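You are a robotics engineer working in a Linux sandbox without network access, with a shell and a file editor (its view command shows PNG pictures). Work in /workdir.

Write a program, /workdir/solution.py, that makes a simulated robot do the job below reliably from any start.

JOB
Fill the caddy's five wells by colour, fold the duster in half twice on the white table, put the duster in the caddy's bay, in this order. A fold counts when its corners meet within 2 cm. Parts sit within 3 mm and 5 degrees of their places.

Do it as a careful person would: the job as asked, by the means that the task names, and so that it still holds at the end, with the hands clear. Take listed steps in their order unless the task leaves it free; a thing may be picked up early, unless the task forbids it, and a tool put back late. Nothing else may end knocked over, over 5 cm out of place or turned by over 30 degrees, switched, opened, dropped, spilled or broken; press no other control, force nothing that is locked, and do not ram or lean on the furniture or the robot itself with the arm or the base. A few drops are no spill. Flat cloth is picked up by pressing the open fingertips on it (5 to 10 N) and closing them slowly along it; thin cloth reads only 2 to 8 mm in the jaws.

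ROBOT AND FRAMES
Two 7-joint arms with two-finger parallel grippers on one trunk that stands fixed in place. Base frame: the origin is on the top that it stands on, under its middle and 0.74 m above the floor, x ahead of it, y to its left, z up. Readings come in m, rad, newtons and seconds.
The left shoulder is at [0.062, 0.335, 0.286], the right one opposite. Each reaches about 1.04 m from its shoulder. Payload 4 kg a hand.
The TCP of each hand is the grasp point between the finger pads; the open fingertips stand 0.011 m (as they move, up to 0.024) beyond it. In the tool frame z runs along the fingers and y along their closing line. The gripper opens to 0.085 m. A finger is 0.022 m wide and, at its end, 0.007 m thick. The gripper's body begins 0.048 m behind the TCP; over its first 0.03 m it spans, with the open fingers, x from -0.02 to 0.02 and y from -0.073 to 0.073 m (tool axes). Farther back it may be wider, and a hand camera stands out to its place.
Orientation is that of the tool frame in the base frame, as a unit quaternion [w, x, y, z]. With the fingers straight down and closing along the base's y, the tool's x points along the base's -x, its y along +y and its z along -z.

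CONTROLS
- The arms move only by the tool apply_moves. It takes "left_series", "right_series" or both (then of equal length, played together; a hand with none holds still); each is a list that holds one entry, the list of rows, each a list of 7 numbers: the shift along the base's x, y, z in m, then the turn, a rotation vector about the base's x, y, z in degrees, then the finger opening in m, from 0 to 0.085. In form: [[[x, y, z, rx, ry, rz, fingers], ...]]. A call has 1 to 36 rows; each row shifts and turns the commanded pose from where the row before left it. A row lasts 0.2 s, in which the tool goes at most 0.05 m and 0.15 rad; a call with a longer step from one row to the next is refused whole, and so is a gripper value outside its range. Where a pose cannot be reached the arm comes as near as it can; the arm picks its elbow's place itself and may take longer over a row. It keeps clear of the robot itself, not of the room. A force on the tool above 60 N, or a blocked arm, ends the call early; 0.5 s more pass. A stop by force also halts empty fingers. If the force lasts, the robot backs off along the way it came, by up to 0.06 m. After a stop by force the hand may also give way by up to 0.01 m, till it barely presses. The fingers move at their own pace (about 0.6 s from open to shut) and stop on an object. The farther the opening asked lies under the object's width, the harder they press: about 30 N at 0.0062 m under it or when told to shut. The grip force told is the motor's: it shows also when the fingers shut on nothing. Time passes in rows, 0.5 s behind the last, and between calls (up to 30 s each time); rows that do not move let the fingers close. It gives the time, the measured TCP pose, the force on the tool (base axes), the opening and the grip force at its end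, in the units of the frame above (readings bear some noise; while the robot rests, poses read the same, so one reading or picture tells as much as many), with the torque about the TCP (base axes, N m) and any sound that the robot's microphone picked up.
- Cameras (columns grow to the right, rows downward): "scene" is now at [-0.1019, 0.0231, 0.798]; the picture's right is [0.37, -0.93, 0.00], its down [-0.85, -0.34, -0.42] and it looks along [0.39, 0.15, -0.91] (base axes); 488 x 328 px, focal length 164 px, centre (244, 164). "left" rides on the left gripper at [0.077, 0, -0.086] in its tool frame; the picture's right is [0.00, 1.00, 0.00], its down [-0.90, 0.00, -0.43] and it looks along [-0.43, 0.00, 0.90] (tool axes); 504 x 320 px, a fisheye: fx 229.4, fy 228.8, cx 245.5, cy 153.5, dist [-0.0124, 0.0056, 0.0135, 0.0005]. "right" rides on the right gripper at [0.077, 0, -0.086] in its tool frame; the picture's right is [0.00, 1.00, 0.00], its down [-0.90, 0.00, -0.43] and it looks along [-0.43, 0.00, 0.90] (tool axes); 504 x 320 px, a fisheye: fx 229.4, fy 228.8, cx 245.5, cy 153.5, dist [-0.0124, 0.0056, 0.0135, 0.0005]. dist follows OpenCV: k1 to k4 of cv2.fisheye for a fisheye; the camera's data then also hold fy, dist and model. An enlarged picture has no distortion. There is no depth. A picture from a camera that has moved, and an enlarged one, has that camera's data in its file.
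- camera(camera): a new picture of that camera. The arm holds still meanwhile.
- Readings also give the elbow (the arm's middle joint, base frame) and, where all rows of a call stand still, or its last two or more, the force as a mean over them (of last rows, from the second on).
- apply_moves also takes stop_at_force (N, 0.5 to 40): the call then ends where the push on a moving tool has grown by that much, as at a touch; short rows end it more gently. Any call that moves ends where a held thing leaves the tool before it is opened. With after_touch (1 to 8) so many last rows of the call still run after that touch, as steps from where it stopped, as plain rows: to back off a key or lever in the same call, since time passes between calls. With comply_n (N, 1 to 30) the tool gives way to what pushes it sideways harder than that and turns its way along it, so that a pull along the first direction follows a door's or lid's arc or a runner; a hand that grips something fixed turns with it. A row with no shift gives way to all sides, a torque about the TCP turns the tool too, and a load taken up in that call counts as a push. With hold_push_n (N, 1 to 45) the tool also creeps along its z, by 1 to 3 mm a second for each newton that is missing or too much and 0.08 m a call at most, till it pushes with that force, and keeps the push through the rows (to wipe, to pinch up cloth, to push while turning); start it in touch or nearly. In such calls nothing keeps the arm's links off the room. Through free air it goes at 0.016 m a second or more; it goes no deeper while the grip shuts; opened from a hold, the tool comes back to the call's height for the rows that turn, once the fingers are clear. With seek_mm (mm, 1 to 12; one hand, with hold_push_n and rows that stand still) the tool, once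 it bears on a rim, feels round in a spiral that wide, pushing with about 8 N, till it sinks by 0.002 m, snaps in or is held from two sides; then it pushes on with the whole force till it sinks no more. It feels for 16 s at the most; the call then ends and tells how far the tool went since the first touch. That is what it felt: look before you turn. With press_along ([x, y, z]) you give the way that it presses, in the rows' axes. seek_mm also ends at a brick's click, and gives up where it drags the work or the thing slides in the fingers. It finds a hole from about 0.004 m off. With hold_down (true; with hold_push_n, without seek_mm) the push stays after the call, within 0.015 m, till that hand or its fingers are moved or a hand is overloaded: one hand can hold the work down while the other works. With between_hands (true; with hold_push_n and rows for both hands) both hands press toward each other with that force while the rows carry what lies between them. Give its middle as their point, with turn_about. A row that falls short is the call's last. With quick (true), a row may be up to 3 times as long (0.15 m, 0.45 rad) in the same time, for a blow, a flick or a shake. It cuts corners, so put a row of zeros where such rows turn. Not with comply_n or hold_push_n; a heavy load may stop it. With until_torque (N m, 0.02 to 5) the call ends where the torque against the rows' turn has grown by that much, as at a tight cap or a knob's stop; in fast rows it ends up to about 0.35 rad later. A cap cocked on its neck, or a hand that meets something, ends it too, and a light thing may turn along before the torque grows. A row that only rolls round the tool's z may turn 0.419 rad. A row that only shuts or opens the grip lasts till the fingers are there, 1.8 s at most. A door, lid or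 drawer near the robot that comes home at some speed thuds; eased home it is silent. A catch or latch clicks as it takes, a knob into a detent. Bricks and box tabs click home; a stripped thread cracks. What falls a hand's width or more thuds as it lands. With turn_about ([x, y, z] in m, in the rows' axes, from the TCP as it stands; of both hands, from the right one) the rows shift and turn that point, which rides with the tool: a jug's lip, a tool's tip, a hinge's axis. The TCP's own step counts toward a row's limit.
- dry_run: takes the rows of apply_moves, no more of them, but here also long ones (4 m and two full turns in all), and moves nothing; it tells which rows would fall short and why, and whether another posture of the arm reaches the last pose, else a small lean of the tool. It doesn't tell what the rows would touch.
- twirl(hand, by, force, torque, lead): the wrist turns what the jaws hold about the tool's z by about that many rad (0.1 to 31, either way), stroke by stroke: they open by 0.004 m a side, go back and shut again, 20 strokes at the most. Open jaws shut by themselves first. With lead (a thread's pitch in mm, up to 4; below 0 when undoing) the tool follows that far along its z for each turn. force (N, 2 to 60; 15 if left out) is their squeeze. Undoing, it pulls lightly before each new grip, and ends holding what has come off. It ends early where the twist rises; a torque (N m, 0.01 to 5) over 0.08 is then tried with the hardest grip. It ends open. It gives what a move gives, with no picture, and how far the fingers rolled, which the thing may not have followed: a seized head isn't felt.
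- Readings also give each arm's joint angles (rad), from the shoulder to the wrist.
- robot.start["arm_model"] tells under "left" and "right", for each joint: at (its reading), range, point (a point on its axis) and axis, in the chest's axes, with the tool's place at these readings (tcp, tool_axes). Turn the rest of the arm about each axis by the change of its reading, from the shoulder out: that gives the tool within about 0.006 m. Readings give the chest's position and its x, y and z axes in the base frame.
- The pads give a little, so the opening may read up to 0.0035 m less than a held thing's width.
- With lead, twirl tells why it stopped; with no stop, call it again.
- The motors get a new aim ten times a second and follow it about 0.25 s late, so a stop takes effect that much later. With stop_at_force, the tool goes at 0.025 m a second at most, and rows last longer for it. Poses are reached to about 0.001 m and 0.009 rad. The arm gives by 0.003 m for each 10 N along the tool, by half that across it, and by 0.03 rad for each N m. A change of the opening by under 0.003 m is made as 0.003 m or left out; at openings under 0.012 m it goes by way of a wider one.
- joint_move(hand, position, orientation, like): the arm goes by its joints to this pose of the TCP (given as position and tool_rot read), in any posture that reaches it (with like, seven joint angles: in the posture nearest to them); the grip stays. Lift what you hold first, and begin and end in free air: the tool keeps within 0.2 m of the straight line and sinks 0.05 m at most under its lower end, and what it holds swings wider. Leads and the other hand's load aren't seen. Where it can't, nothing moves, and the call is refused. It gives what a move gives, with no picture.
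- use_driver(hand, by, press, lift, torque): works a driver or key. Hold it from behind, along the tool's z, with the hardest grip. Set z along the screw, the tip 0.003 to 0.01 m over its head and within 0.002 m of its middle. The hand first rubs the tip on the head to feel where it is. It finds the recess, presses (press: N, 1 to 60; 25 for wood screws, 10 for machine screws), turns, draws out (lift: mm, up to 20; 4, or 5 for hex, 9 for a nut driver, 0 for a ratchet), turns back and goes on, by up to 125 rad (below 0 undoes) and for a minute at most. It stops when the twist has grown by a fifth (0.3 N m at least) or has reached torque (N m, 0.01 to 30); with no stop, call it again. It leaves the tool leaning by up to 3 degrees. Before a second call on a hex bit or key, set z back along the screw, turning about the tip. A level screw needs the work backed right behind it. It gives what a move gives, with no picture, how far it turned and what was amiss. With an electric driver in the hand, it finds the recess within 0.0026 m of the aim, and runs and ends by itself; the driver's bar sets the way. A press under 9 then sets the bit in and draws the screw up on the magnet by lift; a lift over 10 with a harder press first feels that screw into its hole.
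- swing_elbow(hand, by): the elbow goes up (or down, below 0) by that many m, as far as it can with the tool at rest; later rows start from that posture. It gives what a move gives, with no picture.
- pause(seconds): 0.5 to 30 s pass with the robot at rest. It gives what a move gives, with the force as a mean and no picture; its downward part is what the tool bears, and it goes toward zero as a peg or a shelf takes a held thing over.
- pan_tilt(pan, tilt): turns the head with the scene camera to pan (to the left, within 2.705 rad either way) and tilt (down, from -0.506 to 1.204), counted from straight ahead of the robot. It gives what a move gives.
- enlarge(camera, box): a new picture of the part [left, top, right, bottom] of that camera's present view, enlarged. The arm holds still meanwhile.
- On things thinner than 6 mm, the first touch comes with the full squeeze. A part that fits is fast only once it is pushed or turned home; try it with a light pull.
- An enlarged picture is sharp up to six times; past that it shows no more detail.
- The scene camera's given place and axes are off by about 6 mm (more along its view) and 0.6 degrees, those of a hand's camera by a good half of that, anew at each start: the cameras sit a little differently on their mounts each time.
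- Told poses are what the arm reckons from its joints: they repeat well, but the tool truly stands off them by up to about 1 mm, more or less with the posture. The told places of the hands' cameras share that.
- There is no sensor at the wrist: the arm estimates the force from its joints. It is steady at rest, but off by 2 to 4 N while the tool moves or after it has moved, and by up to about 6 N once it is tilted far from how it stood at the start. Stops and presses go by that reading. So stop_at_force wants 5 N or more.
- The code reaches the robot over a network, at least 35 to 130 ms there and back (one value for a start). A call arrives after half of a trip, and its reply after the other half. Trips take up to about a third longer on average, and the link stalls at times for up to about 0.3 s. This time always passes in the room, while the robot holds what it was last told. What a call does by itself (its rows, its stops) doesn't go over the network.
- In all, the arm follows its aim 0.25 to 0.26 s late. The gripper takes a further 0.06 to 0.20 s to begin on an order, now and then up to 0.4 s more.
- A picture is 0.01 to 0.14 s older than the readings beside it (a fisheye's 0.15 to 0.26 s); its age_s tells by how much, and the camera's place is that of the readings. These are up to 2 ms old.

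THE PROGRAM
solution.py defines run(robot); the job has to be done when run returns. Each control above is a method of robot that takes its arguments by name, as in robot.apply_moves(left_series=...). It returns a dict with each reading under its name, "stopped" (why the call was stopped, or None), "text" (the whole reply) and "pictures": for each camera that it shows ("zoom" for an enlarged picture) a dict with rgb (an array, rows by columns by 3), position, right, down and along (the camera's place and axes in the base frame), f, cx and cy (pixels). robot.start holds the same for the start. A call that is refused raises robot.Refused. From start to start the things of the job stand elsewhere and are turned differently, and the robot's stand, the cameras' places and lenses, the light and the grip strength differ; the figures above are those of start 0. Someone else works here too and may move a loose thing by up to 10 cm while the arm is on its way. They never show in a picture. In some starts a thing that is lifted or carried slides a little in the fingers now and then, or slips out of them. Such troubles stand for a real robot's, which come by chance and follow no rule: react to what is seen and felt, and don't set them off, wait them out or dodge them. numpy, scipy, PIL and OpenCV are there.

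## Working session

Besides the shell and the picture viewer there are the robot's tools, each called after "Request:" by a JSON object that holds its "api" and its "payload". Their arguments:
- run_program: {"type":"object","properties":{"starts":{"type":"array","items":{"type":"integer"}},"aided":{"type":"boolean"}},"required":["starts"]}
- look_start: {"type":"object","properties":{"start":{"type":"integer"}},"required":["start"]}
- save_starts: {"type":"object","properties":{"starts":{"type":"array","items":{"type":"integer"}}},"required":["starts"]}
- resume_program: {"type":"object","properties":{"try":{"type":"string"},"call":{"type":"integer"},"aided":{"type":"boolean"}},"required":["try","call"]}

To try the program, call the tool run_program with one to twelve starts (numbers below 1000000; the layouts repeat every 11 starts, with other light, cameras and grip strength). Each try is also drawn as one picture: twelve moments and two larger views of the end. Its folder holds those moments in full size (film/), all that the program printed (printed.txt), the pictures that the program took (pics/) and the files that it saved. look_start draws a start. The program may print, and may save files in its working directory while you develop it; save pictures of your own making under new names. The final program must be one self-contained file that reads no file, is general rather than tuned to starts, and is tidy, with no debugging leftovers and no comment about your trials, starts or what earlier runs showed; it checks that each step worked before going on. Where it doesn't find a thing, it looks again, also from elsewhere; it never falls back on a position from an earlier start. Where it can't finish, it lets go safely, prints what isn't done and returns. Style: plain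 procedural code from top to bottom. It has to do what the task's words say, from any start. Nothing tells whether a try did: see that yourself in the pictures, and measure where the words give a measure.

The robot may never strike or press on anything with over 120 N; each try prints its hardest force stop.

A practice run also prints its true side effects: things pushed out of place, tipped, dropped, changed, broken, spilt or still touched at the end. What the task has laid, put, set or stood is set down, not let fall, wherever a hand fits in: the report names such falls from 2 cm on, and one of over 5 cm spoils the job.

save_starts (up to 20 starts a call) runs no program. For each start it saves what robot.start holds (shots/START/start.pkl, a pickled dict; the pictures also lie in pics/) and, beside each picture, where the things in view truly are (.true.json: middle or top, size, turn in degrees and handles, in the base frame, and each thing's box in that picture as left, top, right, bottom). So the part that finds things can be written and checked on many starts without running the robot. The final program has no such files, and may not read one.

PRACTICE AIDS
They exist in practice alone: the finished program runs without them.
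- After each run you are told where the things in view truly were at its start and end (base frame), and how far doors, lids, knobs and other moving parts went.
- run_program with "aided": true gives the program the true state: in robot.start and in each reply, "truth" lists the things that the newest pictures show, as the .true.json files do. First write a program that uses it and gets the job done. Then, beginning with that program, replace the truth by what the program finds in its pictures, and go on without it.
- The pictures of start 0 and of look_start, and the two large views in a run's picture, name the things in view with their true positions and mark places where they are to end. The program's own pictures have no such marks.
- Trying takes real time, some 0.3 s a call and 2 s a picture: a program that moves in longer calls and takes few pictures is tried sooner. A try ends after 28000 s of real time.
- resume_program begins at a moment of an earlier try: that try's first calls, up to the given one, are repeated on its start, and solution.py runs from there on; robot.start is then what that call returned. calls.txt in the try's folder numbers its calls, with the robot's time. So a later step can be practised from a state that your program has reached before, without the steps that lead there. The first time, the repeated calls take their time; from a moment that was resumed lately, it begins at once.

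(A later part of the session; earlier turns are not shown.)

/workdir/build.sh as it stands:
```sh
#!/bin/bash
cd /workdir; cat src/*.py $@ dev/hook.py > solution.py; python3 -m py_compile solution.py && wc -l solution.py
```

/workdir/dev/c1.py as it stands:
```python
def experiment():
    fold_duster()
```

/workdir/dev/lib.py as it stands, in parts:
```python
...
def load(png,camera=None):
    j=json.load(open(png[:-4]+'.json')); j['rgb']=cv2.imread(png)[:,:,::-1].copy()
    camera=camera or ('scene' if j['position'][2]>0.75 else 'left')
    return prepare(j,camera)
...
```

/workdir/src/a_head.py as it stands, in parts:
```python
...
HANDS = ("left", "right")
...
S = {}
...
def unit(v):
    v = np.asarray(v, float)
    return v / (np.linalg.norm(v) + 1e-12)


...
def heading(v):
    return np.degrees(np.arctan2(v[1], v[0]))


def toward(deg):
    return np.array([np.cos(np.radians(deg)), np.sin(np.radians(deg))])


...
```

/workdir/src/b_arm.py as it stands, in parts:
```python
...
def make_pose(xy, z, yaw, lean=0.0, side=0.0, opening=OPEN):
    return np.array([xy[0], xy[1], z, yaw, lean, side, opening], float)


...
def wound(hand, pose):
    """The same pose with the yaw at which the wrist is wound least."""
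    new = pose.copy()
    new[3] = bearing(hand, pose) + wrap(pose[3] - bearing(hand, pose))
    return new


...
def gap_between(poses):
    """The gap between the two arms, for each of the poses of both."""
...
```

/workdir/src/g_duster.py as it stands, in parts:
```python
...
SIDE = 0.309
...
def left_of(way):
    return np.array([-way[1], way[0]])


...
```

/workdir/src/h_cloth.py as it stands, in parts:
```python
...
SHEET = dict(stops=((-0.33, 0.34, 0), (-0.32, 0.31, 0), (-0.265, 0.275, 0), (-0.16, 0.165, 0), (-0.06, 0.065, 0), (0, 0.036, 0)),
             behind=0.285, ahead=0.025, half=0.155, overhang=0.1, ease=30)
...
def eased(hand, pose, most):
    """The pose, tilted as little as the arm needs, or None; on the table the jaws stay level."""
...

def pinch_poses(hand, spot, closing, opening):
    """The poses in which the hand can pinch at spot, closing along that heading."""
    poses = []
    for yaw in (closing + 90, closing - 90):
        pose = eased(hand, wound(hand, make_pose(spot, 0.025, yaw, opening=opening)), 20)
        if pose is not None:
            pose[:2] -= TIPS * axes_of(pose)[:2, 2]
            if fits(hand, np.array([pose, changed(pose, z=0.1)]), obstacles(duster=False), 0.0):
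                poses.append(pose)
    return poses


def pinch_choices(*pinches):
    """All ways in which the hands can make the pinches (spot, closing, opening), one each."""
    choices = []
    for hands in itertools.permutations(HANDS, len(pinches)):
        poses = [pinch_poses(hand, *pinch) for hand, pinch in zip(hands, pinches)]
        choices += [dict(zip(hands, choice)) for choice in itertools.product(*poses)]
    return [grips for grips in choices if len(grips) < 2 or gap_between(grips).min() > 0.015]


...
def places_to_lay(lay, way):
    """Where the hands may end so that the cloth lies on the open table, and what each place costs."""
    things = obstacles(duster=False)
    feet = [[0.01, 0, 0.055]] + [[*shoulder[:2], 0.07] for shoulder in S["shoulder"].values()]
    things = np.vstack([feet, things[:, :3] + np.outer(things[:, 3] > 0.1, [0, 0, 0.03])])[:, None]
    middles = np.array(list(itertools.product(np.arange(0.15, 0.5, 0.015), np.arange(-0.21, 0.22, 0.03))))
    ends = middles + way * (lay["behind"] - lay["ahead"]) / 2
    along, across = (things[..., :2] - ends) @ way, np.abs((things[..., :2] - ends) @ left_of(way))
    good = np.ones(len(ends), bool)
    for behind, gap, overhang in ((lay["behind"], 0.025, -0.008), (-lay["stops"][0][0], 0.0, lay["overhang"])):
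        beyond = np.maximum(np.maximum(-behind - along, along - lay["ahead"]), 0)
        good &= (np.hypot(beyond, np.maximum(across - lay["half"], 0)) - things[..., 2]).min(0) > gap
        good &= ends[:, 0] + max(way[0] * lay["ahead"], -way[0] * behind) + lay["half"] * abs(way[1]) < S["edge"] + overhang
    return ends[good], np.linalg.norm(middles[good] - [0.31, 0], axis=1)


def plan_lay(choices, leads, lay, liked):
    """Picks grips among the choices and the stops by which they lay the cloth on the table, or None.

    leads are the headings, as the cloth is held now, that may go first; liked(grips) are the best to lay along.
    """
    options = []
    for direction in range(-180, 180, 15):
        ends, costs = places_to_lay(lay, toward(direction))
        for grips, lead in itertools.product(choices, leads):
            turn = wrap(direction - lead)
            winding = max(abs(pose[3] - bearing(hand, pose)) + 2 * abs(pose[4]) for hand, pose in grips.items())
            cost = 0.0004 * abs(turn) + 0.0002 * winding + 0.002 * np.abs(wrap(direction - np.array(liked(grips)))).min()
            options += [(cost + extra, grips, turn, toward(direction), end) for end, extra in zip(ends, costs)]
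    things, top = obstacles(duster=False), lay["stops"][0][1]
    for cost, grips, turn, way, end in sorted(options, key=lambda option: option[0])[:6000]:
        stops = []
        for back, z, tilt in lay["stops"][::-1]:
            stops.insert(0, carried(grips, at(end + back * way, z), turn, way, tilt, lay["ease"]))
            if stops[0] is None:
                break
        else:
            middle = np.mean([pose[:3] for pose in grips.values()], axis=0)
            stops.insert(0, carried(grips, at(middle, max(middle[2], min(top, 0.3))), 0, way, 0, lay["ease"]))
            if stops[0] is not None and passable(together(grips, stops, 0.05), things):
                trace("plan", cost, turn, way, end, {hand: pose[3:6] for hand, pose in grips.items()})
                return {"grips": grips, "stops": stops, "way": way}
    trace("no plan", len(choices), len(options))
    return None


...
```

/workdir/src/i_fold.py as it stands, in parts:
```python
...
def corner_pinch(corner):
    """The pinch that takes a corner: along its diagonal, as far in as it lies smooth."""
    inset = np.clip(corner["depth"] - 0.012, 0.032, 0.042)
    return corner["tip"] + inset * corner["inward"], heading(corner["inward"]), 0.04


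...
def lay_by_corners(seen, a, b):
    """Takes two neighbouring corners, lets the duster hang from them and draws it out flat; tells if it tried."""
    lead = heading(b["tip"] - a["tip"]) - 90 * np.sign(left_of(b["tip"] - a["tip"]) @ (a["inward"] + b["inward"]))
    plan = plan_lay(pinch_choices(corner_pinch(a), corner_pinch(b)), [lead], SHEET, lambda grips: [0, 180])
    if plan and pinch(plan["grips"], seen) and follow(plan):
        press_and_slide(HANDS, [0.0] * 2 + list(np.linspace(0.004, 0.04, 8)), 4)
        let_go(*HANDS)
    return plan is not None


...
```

```bash
cd /workdir && cat src/f_wells.py
```

```text
# ---------------------------------------------------------------- filling the wells

# Leans of the tool at which a part can be stood on the table, and those that only let it be moved.
STANDING_LEANS = (35, 45, 20, 0, -20, -35, -55, -65, -75)
LYING_LEANS = (90, 75, 60, 105, 120, -90, -105, -120)
HOVER = 0.13  # at this height the fingertips pass over every part


def over_well(part, lean, z):
    """The pose over the part's well: the jaws close across the row, the wrist is on its empty end."""
    row = S["wells"]["blue"] - S["wells"]["purple"]
    return wound(S["near"], make_pose(S["wells"][part["colour"]], z, heading(row), lean, opening=0.0))


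def lean_for(part):
    """The least lean at which the arm gets down to the part's well with room to spare."""
    for lean in (12, 18, 24, 30, 35, 40):
        poses = [over_well(part, lean, z) for z in (part["grip"], 0.12)]
        if posture(S["near"], poses)[2].min() > 0.06:
            return lean
    raise Stuck(f"the {part['colour']} well is out of reach")


def tilt_toward(axis, yaw):
    return np.degrees(np.arctan2(axis[:2] @ toward(yaw), axis[2]))


def grip_pose(hand, part, foot, axis, yaw, lean):
    """The pose that grips the part; on a fallen one, the fingertips stay just off the ground."""
    place = foot + axis * part["grip"]
    if not upright(axis):
        tips = 0.0235 * np.cos(np.radians(lean)) + 0.011 * abs(np.sin(np.radians(lean)))
        place = place - 0.01 * axis + at(toward(yaw) * 0.01 * np.sin(np.radians(lean)), tips + 0.003 - part["radius"])
    opening = 2 * part["radius"] + (0.024 if upright(axis) else 0.016)
    return wound(hand, make_pose(place, place[2], yaw, lean, opening=opening))


def grips(hand, part, foot, axis, leans):
    """Poses that grip the part so that it is upright at one of the tool's leans, the clearest first."""
    outward = heading(foot[:2] - S["shoulder"][hand][:2])
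    yaws = outward + np.arange(-150, 151, 15) if upright(axis) else heading(axis) + np.array([0, 180])
    things = obstacles(but=part["colour"], duster=False)
    ways = []
    for yaw, (rank, lean) in itertools.product(yaws, enumerate(leans)):
        lean += tilt_toward(axis, yaw)
        if -58 < lean < 41:
            pose = grip_pose(hand, part, foot, axis, yaw, lean)
            path = np.array([changed(pose, (0, 0, dz)) for dz in (0, 0.04, 0.08, 0.11)])
            if posture(hand, path)[2].min() > 0.03:
                gap = min(gap_to_things(path, things), gap_to_robot(hand, path).min())
                turning = abs(pose[3] - S["aim"][hand][3]) + abs(wrap(yaw - outward)) + 25 * rank
                if gap > 0.002 and gap_to_table(path) > 0.008:
                    ways.append((min(gap, gap_to_things(path, S["heap"]) + 0.01, 0.03) - turning * 2e-5, pose))
    return [pose for _, pose in sorted(ways, key=lambda way: -way[0])]


def holds(hand, part):
    return -0.005 < width(hand) - 2 * part["radius"] < 0.003


def held_at(hand, pose=None):
    """Foot and axis of the part in the jaws, as the hand stands or would stand at pose."""
    pose = measured(hand) if pose is None else pose
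    return pose[:3] + axes_of(pose) @ S["held"][0], axes_of(pose) @ S["held"][1]


def look_closely(hand, part):
    """Measures the part anew from where the hand stands; tells how far it is off, or None if it's gone."""
    colour = part["colour"]
    foot, axis = S["loose"][colour]
    middle = foot + axis * middle_of(part)
    pic = look(hand, around(middle, 0.045 if upright(axis) else 0.06, 0, part["height"]))
    if upright(axis):
        score, foot, axis = find_part(pic, part, foot, 0.05)
    else:
        tilt = np.degrees(np.arccos(axis[2]))
        u, score = climb(lambda u: overlap(pic, part, *placed(part, at(u, middle[2]), u[2], tilt)),
                         [*middle[:2], heading(axis)], [0.003, 0.003, 4])
        foot, axis = placed(part, at(u, middle[2]), u[2], tilt)
    trace("close", colour, score, foot, axis)
    if score > 0.62:
        S["loose"][colour] = foot, axis
        return np.linalg.norm(foot + axis * middle_of(part) - middle)
    score, foot, axis = find_part(look(hand), part, middle, 0.25)
    trace("wide", colour, score, foot, axis)
    if score > 0.35:
        S["loose"][colour] = foot, axis
    else:
        S["ruled out"].append(middle[:2])
        del S["loose"][colour]
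    return None


def take(hand, part, poses):
    """Looks at the part from close by and grips it in one of the poses; tells whether the jaws hold it."""
    colour = part["colour"]
    was_upright = upright(S["loose"][colour][1])
    pose = next((pose for pose in poses[:4] if travel(hand, changed(pose, z=HOVER), least=HOVER)), None)
    if pose is None:
        return False
    rest()
    note_parts(look(hand), pose, 0.25, but=colour)
    off = look_closely(hand, part)
    if off is None or off > 0.025 or upright(S["loose"][colour][1]) != was_upright:
        return False
    foot, axis = S["loose"][colour]
    yaw = pose[3] if was_upright else pose[3] + wrap(2 * (heading(axis) - pose[3])) / 2
    pose = grip_pose(hand, part, foot, axis, yaw, pose[4])
    above = changed(pose, z=HOVER)
    if gap_to_things(np.linspace(above, pose, 5), obstacles(but=colour, duster=False)) < 0:
        return False
    S["aim"][hand] = measured(hand)
    down = move(hand, above, changed(pose, z=part["height"] + 0.03)) and move(hand, pose, pose, stop_at_force=12)
    rest()
    if down and was_upright:
        pic = look(hand, around(foot, 0.03, 0, part["height"]))
        xy, score = climb(lambda u: overlap(pic, part, at(u, foot[2]), UP), foot[:2], [0.002, 0.002])
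        trace("between", score, xy - foot[:2])
        down = score > 0.5 and np.linalg.norm(xy - foot[:2]) < 0.005
    if down:
        move(hand, changed(pose, opening=2 * part["radius"] + 0.004), changed(pose, opening=0.0))
        rest()
    trace("grip", down, width(hand), measured(hand)[:3] - pose[:3])
    if not (down and holds(hand, part)):
        grip(hand, pose[6])
        move(hand, changed(S["aim"][hand], z=above[2]))
        return False
    axes = measured_axes(hand)
    S["held"] = axes.T @ (foot - S["now"][hand + "_position"]) * [1, 0, 1], unit(axes.T @ axis * [1, 0, 1])
    del S["loose"][colour]
    S["ruled out"].clear()
    return True


def lowest_hang(part):
    """How far under the TCP the part's foot may slide before the jaws lose it."""
    return max(top for top, radius, _, _ in part["shape"] if radius > 850 * part["radius"]) / 1000 + 0.005


def lost(hand, part):
    """Tells whether the part has left the jaws, and if so looks where it has come to rest."""
    if holds(hand, part):
        return False
    trace("slipped", part["colour"], measured(hand))
    now = S["aim"][hand]
    move(hand, changed(now, opening=0.06), changed(now, z=max(now[2], 0.16), opening=0.06))
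    rest(1.5)
    note_parts(look(hand), now, 0.3)
    return True


def refit_held(hand, part):
    """Measures how the part has slid and turned in the jaws; tells whether it still sits well."""
    foot, axis = held_at(hand)
    now, axes = measured(hand), measured_axes(hand)
    pic = look(hand, np.concatenate([around(p, 0.03, p[2], p[2]) for p in (foot - 0.04 * axis, foot + part["height"] * axis)]))

    def moved(u):
        turn = Rotation.from_rotvec(axes[:, 1] * np.radians(u[1])).as_matrix()
        return now[:3] + turn @ (foot - axis * u[0] - now[:3]), turn @ axis

    def match(u):
        return overlap(pic, part, *moved(u)) - 0.002 * abs(u[1])

    start = max(itertools.product(np.arange(0, 0.045, 0.005), range(-30, 31, 10)), key=match)
    u, score = climb(match, start, [0.002, 3])
    trace("held", u, score, match([0, 0]))
    slid_only = abs(u[1]) < 4
    foot, axis = moved([u[0], 0] if slid_only else u)
    S["held"] = axes.T @ (foot - now[:3]), axes.T @ axis
    return slid_only and u[0] < 0.016


def carry(hand, part, goal):
    """Takes the part in the jaws to goal, low and slowly; tells whether it is still there."""
    hang, now = lowest_hang(part), S["aim"][hand]
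    move(hand, changed(now, z=max(now[2] + 0.02, hang + 0.012)), step=0.02)
    for _ in range(2):
        if holds(hand, part) and travel(hand, goal, load=hang, least=hang + 0.012, step=0.025):
            break
    rest()
    if lost(hand, part):
        return False
    if np.abs(S["aim"][hand] - goal)[:3].max() > 0.02:
        raise Stuck(f"there is no clear way for the {part['name']}")
    return True


def draw_from_wall(part):
    """Rolls a part that lies against a wall of the caddy away from it, between open fingers just over the wall."""
    hand = S["near"]
    foot, axis = S["loose"][part["colour"]]
    middle, inward = foot + axis * middle_of(part), toward(heading(axis) + 90)
    inward = inward * np.sign(inward @ (bay_frame()[0] - middle[:2])) * (1 if ground(middle) else -1)
    for lean, turn in itertools.product((0, 15, -15, 30, -30), (0, 180)):
        pose = grip_pose(hand, part, foot, axis, heading(axis) + turn, lean)
        pose[2] += WELL_TOP - ground(middle) - 0.0015
        path = np.array([changed(pose, z=HOVER), pose, changed(pose, inward * 0.05)])
        if fits(hand, path, S["tall"]) and travel(hand, path[0], least=HOVER):
            if move(hand, changed(pose, (0, 0, 0.02))) and move(hand, pose, stop_at_force=8):
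                move(hand, path[2], step=0.004, stop_at_force=15)
            rest(1.0)
            move(hand, changed(S["aim"][hand], z=HOVER))
            return True
    return False


def release(hand, part):
    grip(hand, 2 * part["radius"] + 0.014)
    move(hand, changed(S["aim"][hand], z=max(S["aim"][hand][2], part["height"] + 0.05)))


def free_spots(near):
    """Places on the open table, the roomiest and nearest first."""
    spots = np.array(list(itertools.product(np.arange(0.16, S["edge"] - 0.1, 0.04), np.arange(-0.24, 0.25, 0.04))))
    things = obstacles()
    room = (np.linalg.norm(spots[:, None] - things[:, :2], axis=2) - things[:, 2]).min(1)
    cost = np.linalg.norm(spots - near[:2], axis=1) - 5 * np.minimum(room, 0.08)
    return [spots[k] for k in np.argsort(cost) if room[k] > 0.035]


def choose_grip(part, foot, axis):
    """The hand and poses that bring the part furthest: to its well, else upright, else to another place."""
    hands = (S["near"], other(S["near"]))
    options = [("well", hands[0], [lean_for(part)])] if upright(axis) else []
    options += [(aim, hand, leans) for aim, leans in (("stand", STANDING_LEANS), ("lay", LYING_LEANS)) for hand in hands]
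    for aim, hand, leans in options:
        poses = grips(hand, part, foot, axis, leans)
        if poses:
            return aim, hand, poses
    return None, None, []


def set_aside(hand, part, stand):
    """Sets the part in the jaws down on the open table, upright or flat, where it is better to take."""
    now = measured(hand)
    tilt = tilt_toward(held_at(hand)[1], now[3])
    lean = now[4] - tilt + (0 if stand else 90 * np.sign(tilt))
    things = obstacles()
    for spot, turn in itertools.product(free_spots(now), sorted(range(-150, 151, 30), key=abs)):
        pose = wound(hand, make_pose(spot, 0, heading(spot - S["shoulder"][hand][:2]) + turn, lean, opening=0.0))
        foot, axis = held_at(hand, pose)
        pose[:3] += at(spot, 0 if stand else part["radius"]) - foot
        foot, axis = held_at(hand, pose)
        path = np.array([changed(pose, (0, 0, dz), opening=0.06) for dz in (0, 0.05, 0.1)])
        next_leans = [lean_for(part)] if stand else STANDING_LEANS
        if fits(hand, path, things) and gap_to_table(path) > 0.008 and grips(S["near"], part, foot, axis, next_leans):
            break
    else:
        raise Stuck(f"there is no room to set the {part['name']} down")
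    if carry(hand, part, changed(pose, z=max(pose[2] + 0.03, lowest_hang(part) + 0.015))):
        refit_held(hand, part)
        pose[4] -= np.clip(tilt_toward(held_at(hand)[1], pose[3]), -25, 25) if stand else 0
        foot, axis = held_at(hand, pose)
        pose[2] += (0 if stand else part["radius"]) - foot[2]
        foot, axis = held_at(hand, pose)
        move(hand, changed(pose, z=max(pose[2] + 0.012, S["aim"][hand][2])), changed(pose, (0, 0, 0.012)), step=0.02)
        move(hand, changed(pose, (0, 0, -0.01)), step=0.003, stop_at_force=6)
        release(hand, part)
        S["loose"][part["colour"]] = foot, axis


def seated(pic, part):
    """Whether the picture shows the part standing on its well's floor."""
    wall = part["radius"] * 1000 + 4.5
    sunk = dict(part, shape=((18, wall, wall, LABEL),) + tuple(row for row in part["shape"] if row[0] > 18))
    well = S["wells"][part["colour"]]
    down, perched = (overlap(pic, sunk, at(well, z), UP) for z in (WELL_FLOOR, WELL_FLOOR + 0.012))
    trace("seated", down, perched)
    return down > max(perched, 0.55)


def follow_well(part):
    """Measures the part's well from over it and moves the others with it; tells whether it was where expected."""
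    hand, well = S["near"], S["wells"][part["colour"]]
    xy, score = find_well(look(hand, around(well, 0.035, 0, WELL_TOP)), part, well, 0.012)
    trace("well", score, xy, xy - well)
    if score > 0.25:
        S["wells"] = {colour: place + xy - well for colour, place in S["wells"].items()}
        return True
    move(hand, changed(S["aim"][hand], z=0.22), step=0.025)
    rest()
    refind_wells(look(hand))
    return False


def put_in_well(part):
    """Carries the part in the jaws to its well and sets it in."""
    hand, colour = S["near"], part["colour"]
    lean = measured(hand)[4] - tilt_toward(held_at(hand)[1], measured(hand)[3])
    for _ in range(3):
        if not carry(hand, part, over_well(part, lean, lowest_hang(part) + WELL_TOP + 0.025)):
            return
        ready = follow_well(part)
        if ready:
            break
    if not (refit_held(hand, part) and ready):
        set_aside(hand, part, True)
        return
    well = S["wells"][colour]
    S["aim"][hand] = measured(hand)
    above = changed(S["aim"][hand], at(well, WELL_TOP + 0.012) - held_at(hand)[0])
    move(hand, above, above, step=0.02)
    if lost(hand, part):
        return
    for _ in range(3):
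        off = well - held_at(hand)[0][:2]
        trace("above", off)
        if np.linalg.norm(off) < 0.0004:
            break
        move(hand, changed(S["aim"][hand], (*off * 0.8, -0.002)))
    move(hand, changed(S["aim"][hand], (0, 0, WELL_FLOOR - held_at(hand)[0][2])), step=0.003, stop_at_force=7)
    trace("down", held_at(hand)[0] - at(well, 0), S["now"]["stopped"], S["now"][hand + "_force"])
    for search in ({}, {"seek_mm": 4}):
        if held_at(hand)[0][2] > 0.014 and holds(hand, part):
            play({hand: np.array([S["aim"][hand]] * 3)}, hold_push_n=8, press_along=[0, 0, -1], **search)
            trace("push", search, held_at(hand)[0] - at(well, 0), S["now"]["text"][-200:])
    if held_at(hand)[0][2] > 0.017 and holds(hand, part):
        set_aside(hand, part, True)
        return
    well = held_at(hand)[0][:2]
    release(hand, part)
    rest()
    S["wells"][colour] = well
    if seated(look(hand, around(well, 0.04, 0, part["height"] + 0.02)), part):
        S["filled"].add(colour)
    else:
        S["loose"][colour] = placed(part, at(well, 0.04), 0, 30)


def fill_wells():
    for part in PARTS:
        colour = part["colour"]
        for _ in range(10):
            if colour not in S["loose"]:
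                survey([part])
            if colour not in S["loose"]:
                S["ruled out"].clear()
                continue
            if not upright(S["loose"][colour][1]) and not study_fallen(part):
                del S["loose"][colour]
                continue
            aim, hand, poses = choose_grip(part, *S["loose"][colour])
            trace("plan", colour, aim, hand)
            if aim is None:
                if not draw_from_wall(part):
                    raise Stuck(f"the {part['name']} can't be gripped where it is")
                continue
            park(other(hand))
            if take(hand, part, poses):
                if aim == "well":
                    put_in_well(part)
                else:
                    set_aside(hand, part, aim == "stand")
            if colour in S["filled"]:
                survey([])
                break
        else:
            raise Stuck(f"the {part['name']} did not get into its well")
```

```bash
cd /workdir && cat > /tmp/q.py <<'E'
exec(open('/workdir/dev/lib.py').read())
np.set_printoptions(precision=3,suppress=True,linewidth=200)
def sq(c,a,l,w): 
    e=toward(a);n=left_of(e); return np.array([c+e*l/2-n*w/2,c+e*l/2+n*w/2,c-e*l/2+n*w/2,c-e*l/2-n*w/2])
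S.update(pickle.load(open('/workdir/runs/010_start4/end.pkl','rb'))); S['heap']=np.zeros((0,4))
for mx in (0.27,0.29,0.31,0.33):
  mid=np.array([mx,0]); q=sq(mid,0,SIDE,SIDE)
  cs=[{'tip':q[k],'inward':unit(mid-q[k]),'depth':0.08} for k in (2,3)]
  ps=[pinch_poses(h,*corner_pinch(c)) for h,c in zip(HANDS,cs)]
  print(mx,ps)
  for a in ps[0]:
    for b in ps[1]: print(gap_between({'left':a,'right':b}))
E
python3 /tmp/q.py
```

```text
0.27 [[], []]
0.29 [[], []]
0.31 [[array([   0.18 ,    0.119,    0.025, -135.   ,   20.   ,    0.   ,    0.04 ])], [array([  0.18 ,  -0.119,   0.025, 135.   ,  20.   ,   0.   ,   0.04 ])]]
[-0.011]
0.33 [[array([  0.202,   0.122,   0.025,  45.   , -10.   ,   0.   ,   0.04 ]), array([   0.202,    0.122,    0.025, -135.   ,   10.   ,    0.   ,    0.04 ])], [array([  0.202,  -0.122,   0.025, 135.   ,  10.   ,   0.   ,   0.04 ]), array([  0.202,  -0.122,   0.025, -45.   , -10.   ,   0.   ,   0.04 ])]]
[0.068]
[0.068]
[0.044]
[0.068]
```

```bash
cd /workdir && ls runs | tr '\n' ' '; ls runs/016_start4; cat runs/016_start4/log.txt | cut -c1-260 | head -40; ls dev; sed -n 1,200p dev/c0.py | head -120
```

```text
002_start1 003_start2 004_start0 005_start1 006_start0 006_start10 006_start2 006_start4 006_start8 006_start9 007_start0 007_start2 007_start5 008_start2 008_start8 008_start9 009_start0 009_start1 009_start2 009_start3 009_start5 009_start8 010_start10 010_start2 010_start4 010_start6 010_start7 010_start8 010_start9 011_start7 012_start4 013_start4 014_start4 015_start4 016_start4 017_start4 018_start4 019_start4 020_start4 021_start4 022_start4 023_start4 024_start4 025_start4 026_start4 027_start4 028_start4 029_start4 030_start4 031_start4 032_start4 033_start4 034_start4 035_start4 036_start4 037_start4 calls.txt
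end.pkl
film
film.png
log.txt
pics
printed.txt
s01.pk
s01_start.png
s02.pk
s02_got.png
s03.pk
s03_up.png
s04.pk
s04_down.png
s05.pk
s05_open.png
s06.pk
s06_flat.png
solution.py
truth.jsonl
[224 314s] restored /workdir/runs/015_start4/end.pkl
[225 314s] shot 1 start [[0.434, 0.145, 0.003], [0.206, 0.165, 0.001], [0.159, -0.14, 0.001], [0.42, -0.111, 0.014]] 0.81 0.033
[230 328s] pinch left [ 0.2227  0.1422  0.03   36.2397 20.      0.      0.04  ] 0.0263 0.0278 0.0032
[235 345s] pinch right [  0.1818  -0.1233   0.03   126.2397  10.       0.       0.04  ] 0.0252 0.0271 0.0036
[235 345s] {'left': array([ 0.2226,  0.1442,  0.0278, 35.9067, 19.8573,  0.3834,  0.    ]), 'right': array([  0.1818,  -0.1229,   0.0271, 126.1786,   9.8958,  -0.2655,   0.    ])} 8.7603
[237 347s] shot 2 got [[0.438, 0.133, 0.041], [0.217, 0.147, 0.024], [0.166, -0.12, 0.024], [0.42, -0.112, 0.013]] 0.84 0.049
[240 351s] shot 3 up [[0.479, 0.17, 0.078], [0.414, 0.138, 0.333], [0.404, -0.137, 0.335], [0.471, -0.108, 0.086]] 0.21 0.358
[240 351s] [0.3, 0.5, -1.3] [-1.8, -0.3, -1.1] 0.0028 0.002
[241 357s] NOTE ['left hand out of reach, approached as far as the arm can: row 27 (row 27: joint 4 at its end (1 is at the shoulder); short by 0.015 m and 0.0 rad)']
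[243 358s] shot 4 down [[0.464, 0.151, 0.002], [0.179, 0.137, 0.006], [0.154, -0.138, 0.006], [0.428, -0.14, 0.021]] 0.96 0.031
[245 363s] unpinch left 0.0283 0.0263 0.04 [0.3, 0.5, 2.2]
[247 367s] unpinch right 0.0275 0.0254 0.04 [-0.5, 0.2, 2.6]
[248 367s] shot 5 open [[0.463, 0.15, 0.002], [0.164, 0.154, 0.001], [0.14, -0.15, 0.001], [0.429, -0.14, 0.021]] 0.96 0.021
[254 386s] shot 6 flat [[0.463, 0.15, 0.002], [0.157, 0.157, 0.001], [0.137, -0.151, 0.001], [0.429, -0.14, 0.021]] 0.98 0.021
[255 388s] END wall 186.5831 cpu 0.7362
base.py
bottles.pkl
c0.py
c1.py
e1.py
e2.py
e_wells_old.txt
hook.py
kin.py
lib.py
mont.py
moves.py
resume.py
states.txt
t1.py
tc.py
tp.py

def leaned(hand, xy, z, yaw, opening=0.0, sides=(0,)):
    for lean, side in sorted(itertools.product((0, 10, -10, 20, -20, 30, -30), sides), key=lambda a: np.hypot(*a)):
        pose = wound(hand, make_pose(xy, z, yaw, lean, side, opening))
        if posture(hand, pose)[2].min() > 0.05 and gap_to_robot(hand, pose).min() > 0.01: return pose
def pinch(hand, xy, closing, opening=0.04, force=7):
    poses = [p for p in (leaned(hand, xy, 0.03, closing + s, opening) for s in (90, -90)) if p is not None]
    pose = min(poses, key=lambda p: abs(p[4]) + 0.1 * abs(p[3] - bearing(hand, p)))
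    assert travel(hand, changed(pose, z=0.1), things=S["tall"])
    move(hand, changed(pose, z=0.045))
    move(hand, changed(pose, z=0.012), step=0.004, stop_at_force=5)
    z0 = measured(hand)[2]
    play({hand: np.array([changed(S["aim"][hand], opening=o) for o in np.linspace(opening, 0, 5)])}, hold_push_n=force, press_along=[0, 0, -1])
    trace("pinch", hand, pose, z0, measured(hand)[2], width(hand))

def both(*stops, step=0.03, **options):
    now = {h: S["aim"][h] for h in HANDS}; paths = {h: [] for h in HANDS}
    for stop in stops:
        n = max(len(line(now[h], stop[h], step)) for h in HANDS)
        for h in HANDS:
            p = np.linspace(now[h], stop[h], n + 1)[1:]; p[:, 6] = stop[h][6]; paths[h].append(p)
        now = stop
    return play({h: np.concatenate(p) for h, p in paths.items()}, **options)
def pair(x, half, z, yaw, lean=0, opening=0.0, side=0):
    return {"left": make_pose((x, half), z, yaw, lean, side, opening), "right": make_pose((x, -half), z, -yaw, lean, -side, opening)}
def unpinch(hand, opening=0.04, force=4):
    now = S["aim"][hand]
    move(hand, changed(now, z=0.012), step=0.003, stop_at_force=5)
    z0 = measured(hand)[2]
    play({hand: np.array([changed(S["aim"][hand], opening=o) for o in np.linspace(0.004, opening, 8)])}, hold_push_n=force, press_along=[0, 0, -1])
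    trace("unpinch", hand, z0, measured(hand)[2], width(hand), S["now"][hand + "_force"])
def up(*hands, z=0.1):
    play({h: line(S["aim"][h], changed(S["aim"][h], z=z), 0.02) for h in hands})
def shifted(base, d, z, turn=0.0, mid=None):
    out = {}
    for h, p in base.items():
        q = changed(p, d, z=z)
        if turn:
            q[:2] = mid + d + (p[:2] - mid) @ np.array([toward(turn), toward(turn + 90)]); q[3] += turn
        out[h] = q
    return out
def smooth(hand, xy, closing, opening=0.085, force=3):
    poses = [p for p in (leaned(hand, xy, 0.03, closing + s, 0.004) for s in (90, -90)) if p is not None]
    pose = min(poses, key=lambda p: abs(p[4]) + 0.1 * abs(p[3] - bearing(hand, p)))
    assert travel(hand, changed(pose, z=0.1), things=S["tall"])
    move(hand, changed(pose, z=0.045)); unpinch(hand, opening, force); up(hand)
def pinch_at(hand, pose, force=7):
    assert travel(hand, changed(pose, z=0.1), things=S["tall"])
    move(hand, changed(pose, z=0.045))
    move(hand, changed(pose, z=0.005), step=0.004, stop_at_force=5)
    z0 = measured(hand)[2]
    play({hand: np.array([changed(S["aim"][hand], opening=o) for o in np.linspace(pose[6], 0, 5)])}, hold_push_n=force, press_along=[0, 0, -1])
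    trace("pinch", hand, pose, z0, measured(hand)[2], width(hand))
def hang_and_lay(way, end, length=0.155, step=0.015, drag=0.03, tag=""):
    base = {h: S["aim"][h].copy() for h in S["holding"]}; mid = np.mean([p[:2] for p in base.values()], axis=0)
    def to(s, z): return {h: changed(p, end + way * s - mid, z=z) for h, p in base.items()}
    def go(*stops):
        now = {h: S["aim"][h] for h in base}; paths = {h: [] for h in base}
        for stop in stops:
            n = max(len(line(now[h], stop[h], step)) for h in base)
            for h in base: paths[h].append(np.linspace(now[h], stop[h], n + 1)[1:])
            now = stop
        return play({h: np.concatenate(p) for h, p in paths.items()})
    top = length + 0.017
    go({h: changed(p, z=top + 0.03) for h, p in base.items()}); rest(); shot("up" + tag); trace([(S["now"][h + "_force"], width(h)) for h in base])
    go(to(-0.2, top + 0.025), to(-0.19, top + 0.005), to(-0.13, top - 0.025), to(-0.07, top - 0.07), to(-drag, 0.05), to(0, 0.032)); rest(); shot("down" + tag)
    play({h: np.array([changed(S["aim"][h], opening=0.025)] * 2) for h in base}); up(*base); park(*HANDS); shot("flat" + tag); rest()
def scoop(hand, edge, inward, yaw, opening=0.04, sweep=0.5, outside=0.003, force=7, lean=0, side=0):
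    """outer finger starts outside the edge; sweep = share of the closing done by the outer finger"""
    pose = make_pose(edge + inward * (opening / 2 - outside), 0.03, yaw, lean, side, opening)
    assert travel(hand, changed(pose, z=0.1), things=S["tall"])
    move(hand, changed(pose, z=0.045)); move(hand, changed(pose, z=0.005), step=0.004, stop_at_force=5)
    z0 = measured(hand)[2]; p = S["aim"][hand]
    play({hand: np.array([changed(p, inward * (sweep - 0.5) * opening * t, opening=opening * (1 - t)) for t in [0] * 5 + list(np.linspace(0, 1, 9))])}, hold_push_n=force, press_along=[0, 0, -1])
    rest(); trace("scoop", hand, z0, measured(hand)[2], width(hand))
def jaws(tag, hand):
    p = measured(hand); return shot(tag, hand, around(p, 0.045, p[2] - 0.03, p[2] + 0.01))
def nudge(hand, xy, shift, yaw, opening=0.085, force=3):
    pose = make_pose(xy, 0.03, yaw, opening=opening)
    assert travel(hand, changed(pose, z=0.1), things=S["tall"])
    move(hand, changed(pose, z=0.04)); move(hand, changed(pose, z=0.005), step=0.004, stop_at_force=5)
    p = S["aim"][hand]
    play({hand: np.array([changed(p, shift * t) for t in (0.25, 0.5, 0.75, 1, 1)])}, hold_push_n=force, press_along=[0, 0, -1]); up(hand)
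def hem_profile(pic, m, e, n):
    ts = np.arange(-0.02, 0.03, 0.0005); ss = np.arange(-0.02, 0.02, 0.001)
    places = m + ts[:, None, None] * n + ss[None, :, None] * e
    o = from_above(pic, pic["hsv"][..., 1], places, 0.002).mean(1); v = from_above(pic, pic["hsv"][..., 2], places, 0.002).mean(1)
    edge = ts[np.argmax(o > 0.5)]; trace("profile", edge, (v[ts >= edge][:40] * 100).astype(int)); return edge
def corners_now():
    look("scene"); return true_corners()
def pinch2(hand, pose, force, rows, settle=0):
    assert travel(hand, changed(pose, z=0.08), things=S["tall"], least=0.06)
    move(hand, changed(pose, z=0.036)); move(hand, changed(pose, z=0.005), step=0.004, stop_at_force=5)
    play({hand: np.array([changed(S["aim"][hand], opening=o) for o in [pose[6]] * settle + list(np.linspace(pose[6], 0, rows))])}, hold_push_n=force, press_along=[0, 0, -1]); rest()
def refresh(end=(0.41, 0.0)):
    c = corners_now()[:, :2]; e = unit(c[1] + c[0] - c[2] - c[3]); n = np.array([e[1], -e[0]])
    a, b = (c[0] + c[1]) / 2 + 0.146 * n, c[2] + 0.146 * n
    pinch2("left", make_pose(a - 0.025 * e, 0.03, heading(e) - 180, opening=0.05), 7, 5)
    pinch2("right", make_pose(b + 0.025 * e, 0.03, heading(e), opening=0.05), 7, 5)
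    def to(s, z): return pair(end[0] + s, 0.131, z, -90)
    both(to(-0.1, 0.2), to(-0.2, 0.195), to(-0.19, 0.175), to(-0.13, 0.145), to(-0.07, 0.1), to(-0.03, 0.05), to(0, 0.032), step=0.025)
    play({h: np.array([changed(S["aim"][h], opening=0.025)] * 2) for h in HANDS}); up(*HANDS)
    move("left", changed(S["aim"]["left"], (0, 0.2)))
def gather(hand, pose, high=0.12):
    back = changed(pose, -axes_of(pose)[:, 2] * 0.1)
    assert travel(hand, back, things=S["tall"], least=back[2])
    move(hand, pose, step=0.02); rest(); jaws("open", hand)
    play({hand: np.array([changed(pose, opening=o) for o in np.linspace(pose[6], 0, 7)])}); rest(); trace("gather", width(hand))
def let_go(hand, opening=0.025):
    p = changed(S["aim"][hand], opening=opening); move(hand, p, p, p, changed(p, -axes_of(p)[:, 2] * 0.1), step=0.02)
def spans():
    c = corners_now()[:, :2]; return np.array([np.linalg.norm(c[1] - c[2]), np.linalg.norm(c[0] - c[3])])
def ridge_fold(openA, liftA, insetB, openB, forceB=7, rowsB=5):
    c = corners_now()[:, :2]; s0 = spans()
    e = unit(c[1] - c[2]); n = np.array([e[1], -e[0]]); m = (c[1] + c[2]) / 2
    pinch2("left", make_pose(m + 0.15 * n, 0.03, heading(n), 12, opening=openA), 7, 8); trace("A", width("left"), s0 - spans())
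    if liftA: move("left", changed(S["aim"]["left"], (0, 0, liftA)), step=0.01); rest(); trace("lifted", s0 - spans())
    shot("a", "scene", around(m + 0.07 * n, 0.17)); c = corners_now()[:, :2]
    pinch2("right", make_pose((c[1] + c[2]) / 2 + n * ((m - (c[1] + c[2]) / 2) @ n + insetB), 0.03, heading(n) + 180, 12, opening=openB), forceB, rowsB); trace("B", width("right"), s0 - spans())
    shot("b", "right", around(m + 0.05 * n, 0.08))
```

```bash
cd /workdir && python3 - <<'E'
import re
p='src/h_cloth.py'; s=open(p).read()
s=s.replace('''def pinch_poses(hand, spot, closing, opening):
    """The poses in which the hand can pinch at spot, closing along that heading."""
    poses = []
    for yaw in (closing + 90, closing - 90):
        pose = eased(hand, wound(hand, make_pose(spot, 0.025, yaw, opening=opening)), 20)
''','''def pinch_poses(hand, spot, closing, opening, slack=0):
    """The poses in which the hand can pinch at spot, closing along that heading or slack beside it."""
    poses = []
    for turn, off in itertools.product((90, -90), sorted({-slack, 0, slack})):
        pose = eased(hand, wound(hand, make_pose(spot, 0.025, closing + turn + off, opening=opening)), 20)
''')
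s=s.replace('''def pinch_choices(*pinches):''','''def pinch_choices(*pinches, slack=0):''')
s=s.replace('''pinch_poses(hand, *pinch) for hand''','''pinch_poses(hand, *pinch, slack) for hand''')
s=s.replace('''    for cost, grips, turn, way, end in sorted(options, key=lambda option: option[0])[:6000]:''','''    for cost, grips, turn, way, end in sorted(options, key=lambda option: option[0])[:4000]:''')
open(p,'w').write(s)
E
cat > /tmp/q.py <<'E'
exec(open('/workdir/dev/lib.py').read())
import time
np.set_printoptions(precision=3,suppress=True,linewidth=200)
def trace(*a): print('  ',*a)
def sq(c,a,l,w): 
    e=toward(a);n=left_of(e); return np.array([c+e*l/2-n*w/2,c+e*l/2+n*w/2,c-e*l/2+n*w/2,c-e*l/2-n*w/2])
for run in ('010_start4','010_start7','010_start10','010_start2'):
  S.update(pickle.load(open('/workdir/runs/%s/end.pkl'%run,'rb'))); S['heap']=np.zeros((0,4))
  mid=np.array([min(0.31,S['edge']-0.165),0 if S['near']=='left' else 0.1]); q=sq(mid,0,SIDE,SIDE); print(run,S['edge'],mid)
  cs=[{'tip':q[k],'inward':unit(mid-q[k]),'depth':0.08} for k in (2,3)]
  for slack in (0,22,45):
    t0=time.time(); p=plan_lay(pinch_choices(*map(corner_pinch,cs),slack=slack),[180],SHEET,lambda g:[0,180]); print(slack,round(time.time()-t0,1))
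E
python3 /tmp/q.py
```

```text
010_start4 0.4875000000000004 [0.31 0.  ]
   no plan 0 0
0 0.2
   plan 0.023787192733650764 0.0 [-1. -0.] [ 0.185 -0.   ] {'left': array([-113.,   10.,    0.]), 'right': array([135.,  20.,   0.])}
22 0.3
   plan 0.01865646285906873 0.0 [-1. -0.] [ 0.185 -0.   ] {'left': array([ 0., 10.,  0.]), 'right': array([90., 10.,  0.])}
45 0.3
010_start7 0.4400000000000003 [0.275 0.   ]
   no plan 0 0
0 0.2
   no plan 0 0
22 0.3
   plan 0.05703781830451095 0.0 [-1. -0.] [ 0.14 -0.  ] {'left': array([-90.,  10.,   0.]), 'right': array([ 0., 20.,  0.])}
45 0.3
010_start10 0.6050000000000004 [0.31 0.1 ]
   no plan 0 0
0 0.3
   no plan 0 0
22 0.3
   no plan 0 0
45 0.3
010_start2 0.6050000000000004 [0.31 0.1 ]
   no plan 0 0
0 0.3
   no plan 0 0
22 0.3
   no plan 0 0
45 0.3
```

```bash
cd /workdir && python3 - <<'E'
p='src/h_cloth.py'; s=open(p).read()
s=s.replace('''np.linalg.norm(middles[good] - [0.31, 0], axis=1)''','''np.linalg.norm(middles[good] - [min(S["edge"] - 0.175, 0.4), 0], axis=1)''')
open(p,'w').write(s)
p='src/i_fold.py'; s=open(p).read()
s=s.replace('''    plan = plan_lay(pinch_choices(corner_pinch(a), corner_pinch(b)), [lead], SHEET, lambda grips: [0, 180])
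''','''    for slack in (0, 22, 45):
        plan = plan_lay(pinch_choices(corner_pinch(a), corner_pinch(b), slack=slack), [lead], SHEET, lambda grips: [0, 180])
        if plan:
            break
''')
open(p,'w').write(s)
E
sed -i 's/min(0.31,S\[.edge.\]-0.165),0 if S\[.near.\]==.left. else 0.1/min(0.4,S["edge"]-0.175),0 if S["near"]=="left" else 0.09/' /tmp/q.py; python3 /tmp/q.py
./build.sh dev/resume.py dev/c1.py; cat dev/states.txt
```

```text
010_start4 0.4875000000000004 [0.313 0.   ]
   plan 0.02138624694468224 0.0 [-1. -0.] [ 0.185 -0.   ] {'left': array([-135.,   20.,    0.]), 'right': array([135.,  10.,   0.])}
0 0.2
   plan 0.01939160121981221 0.0 [-1. -0.] [ 0.185 -0.   ] {'left': array([-113.,   10.,    0.]), 'right': array([135.,  10.,   0.])}
22 0.3
   plan 0.016079108740112383 0.0 [-1. -0.] [ 0.185 -0.   ] {'left': array([-0., 10.,  0.]), 'right': array([90., 10.,  0.])}
45 0.3
010_start7 0.4400000000000003 [0.265 0.   ]
   no plan 0 0
0 0.2
   no plan 0 0
22 0.2
   plan 0.022325985256613168 0.0 [-1. -0.] [ 0.14 -0.  ] {'left': array([-90.,  10.,   0.]), 'right': array([ 0., 20.,  0.])}
45 0.3
010_start10 0.6050000000000004 [0.4  0.09]
   plan 0.11276130019360497 0.0 [-1. -0.] [ 0.185 -0.   ] {'left': array([-135.,  -10.,    0.]), 'right': array([135.,   0.,   0.])}
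0 0.9
   plan 0.07517542715670134 0.0 [-1. -0.] [ 0.215 -0.   ] {'left': array([-113.,   20.,    0.]), 'right': array([135.,   0.,   0.])}
22 2.1
   plan 0.06924887833057543 0.0 [-1. -0.] [ 0.215 -0.   ] {'left': array([-90.,  10.,   0.]), 'right': array([90.,  0.,  0.])}
45 1.7
010_start2 0.6050000000000004 [0.4  0.09]
   plan 0.22355015520797372 30.0 [-0.866 -0.5  ] [0.202 0.025] {'left': array([-135.,  -10.,    0.]), 'right': array([135.,   0.,   0.])}
0 0.9
   plan 0.15470588857026038 0.0 [-1. -0.] [0.17 0.09] {'left': array([-113.,   20.,    0.]), 'right': array([113.,   0.,   0.])}
22 1.2
   plan 0.16623338642961016 15.0 [-0.966 -0.259] [0.204 0.056] {'left': array([-90.,  10.,   0.]), 'right': array([135.,   0.,   0.])}
45 1.9
2044 solution.py
010_start4/end.pkl 010_start10/end.pkl
```

Request:
{"api": "resume_program", "payload": {"try": "010_start4", "call": 165, "aided": true}}

```text
start 4: the program ran to its end; ended at 1097 s after 419 calls; force stops 0; side effects: none; picture: runs/038_start4/film.png
truly, at the start (base frame, m): glue stick middle [0.225, -0.04, 0.046], turned -166.0 degrees; oil bottle middle [0.364, 0.069, 0.044], turned -101.0 degrees; nozzle tube middle [0.066, -0.2, 0.031], turned 100.0 degrees; paste bottle middle [0.392, -0.232, 0.035], turned -137.0 degrees; grease pot middle [0.186, 0.043, 0.025], turned 23.0 degrees; duster middle [0.295, 0.25, 0.021], its own corners [[0.33, 0.265, 0.001], [0.254, 0.355, 0.001], [0.351, 0.279, 0.001], [0.233, 0.133, 0.001]], 24% lying open; white table top [0.14, 0.25, 0.0], turned -90.0 degrees; caddy's bay top [0.323, 0.575, 0.004], turned -90.0 degrees; care caddy middle [0.29, 0.575, 0.011], turned 90.0 degrees
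truly, at the end (base frame, m): glue stick middle [0.189, 0.484, 0.05], turned -10.0 degrees; oil bottle middle [0.189, 0.527, 0.048], turned -32.0 degrees; paste bottle middle [0.188, 0.609, 0.039], turned -48.0 degrees; grease pot middle [0.188, 0.655, 0.029], turned 134.0 degrees; duster middle [0.422, 0.013, 0.011], its own corners [[0.359, -0.069, 0.044], [0.496, 0.082, 0.02], [0.489, 0.126, 0.028], [0.447, -0.108, 0.011]], 29% lying open; white table top [0.14, 0.25, 0.0], turned -90.0 degrees; caddy's bay top [0.325, 0.573, 0.004], turned -90.0 degrees
Not done: the duster could not be spread out
```

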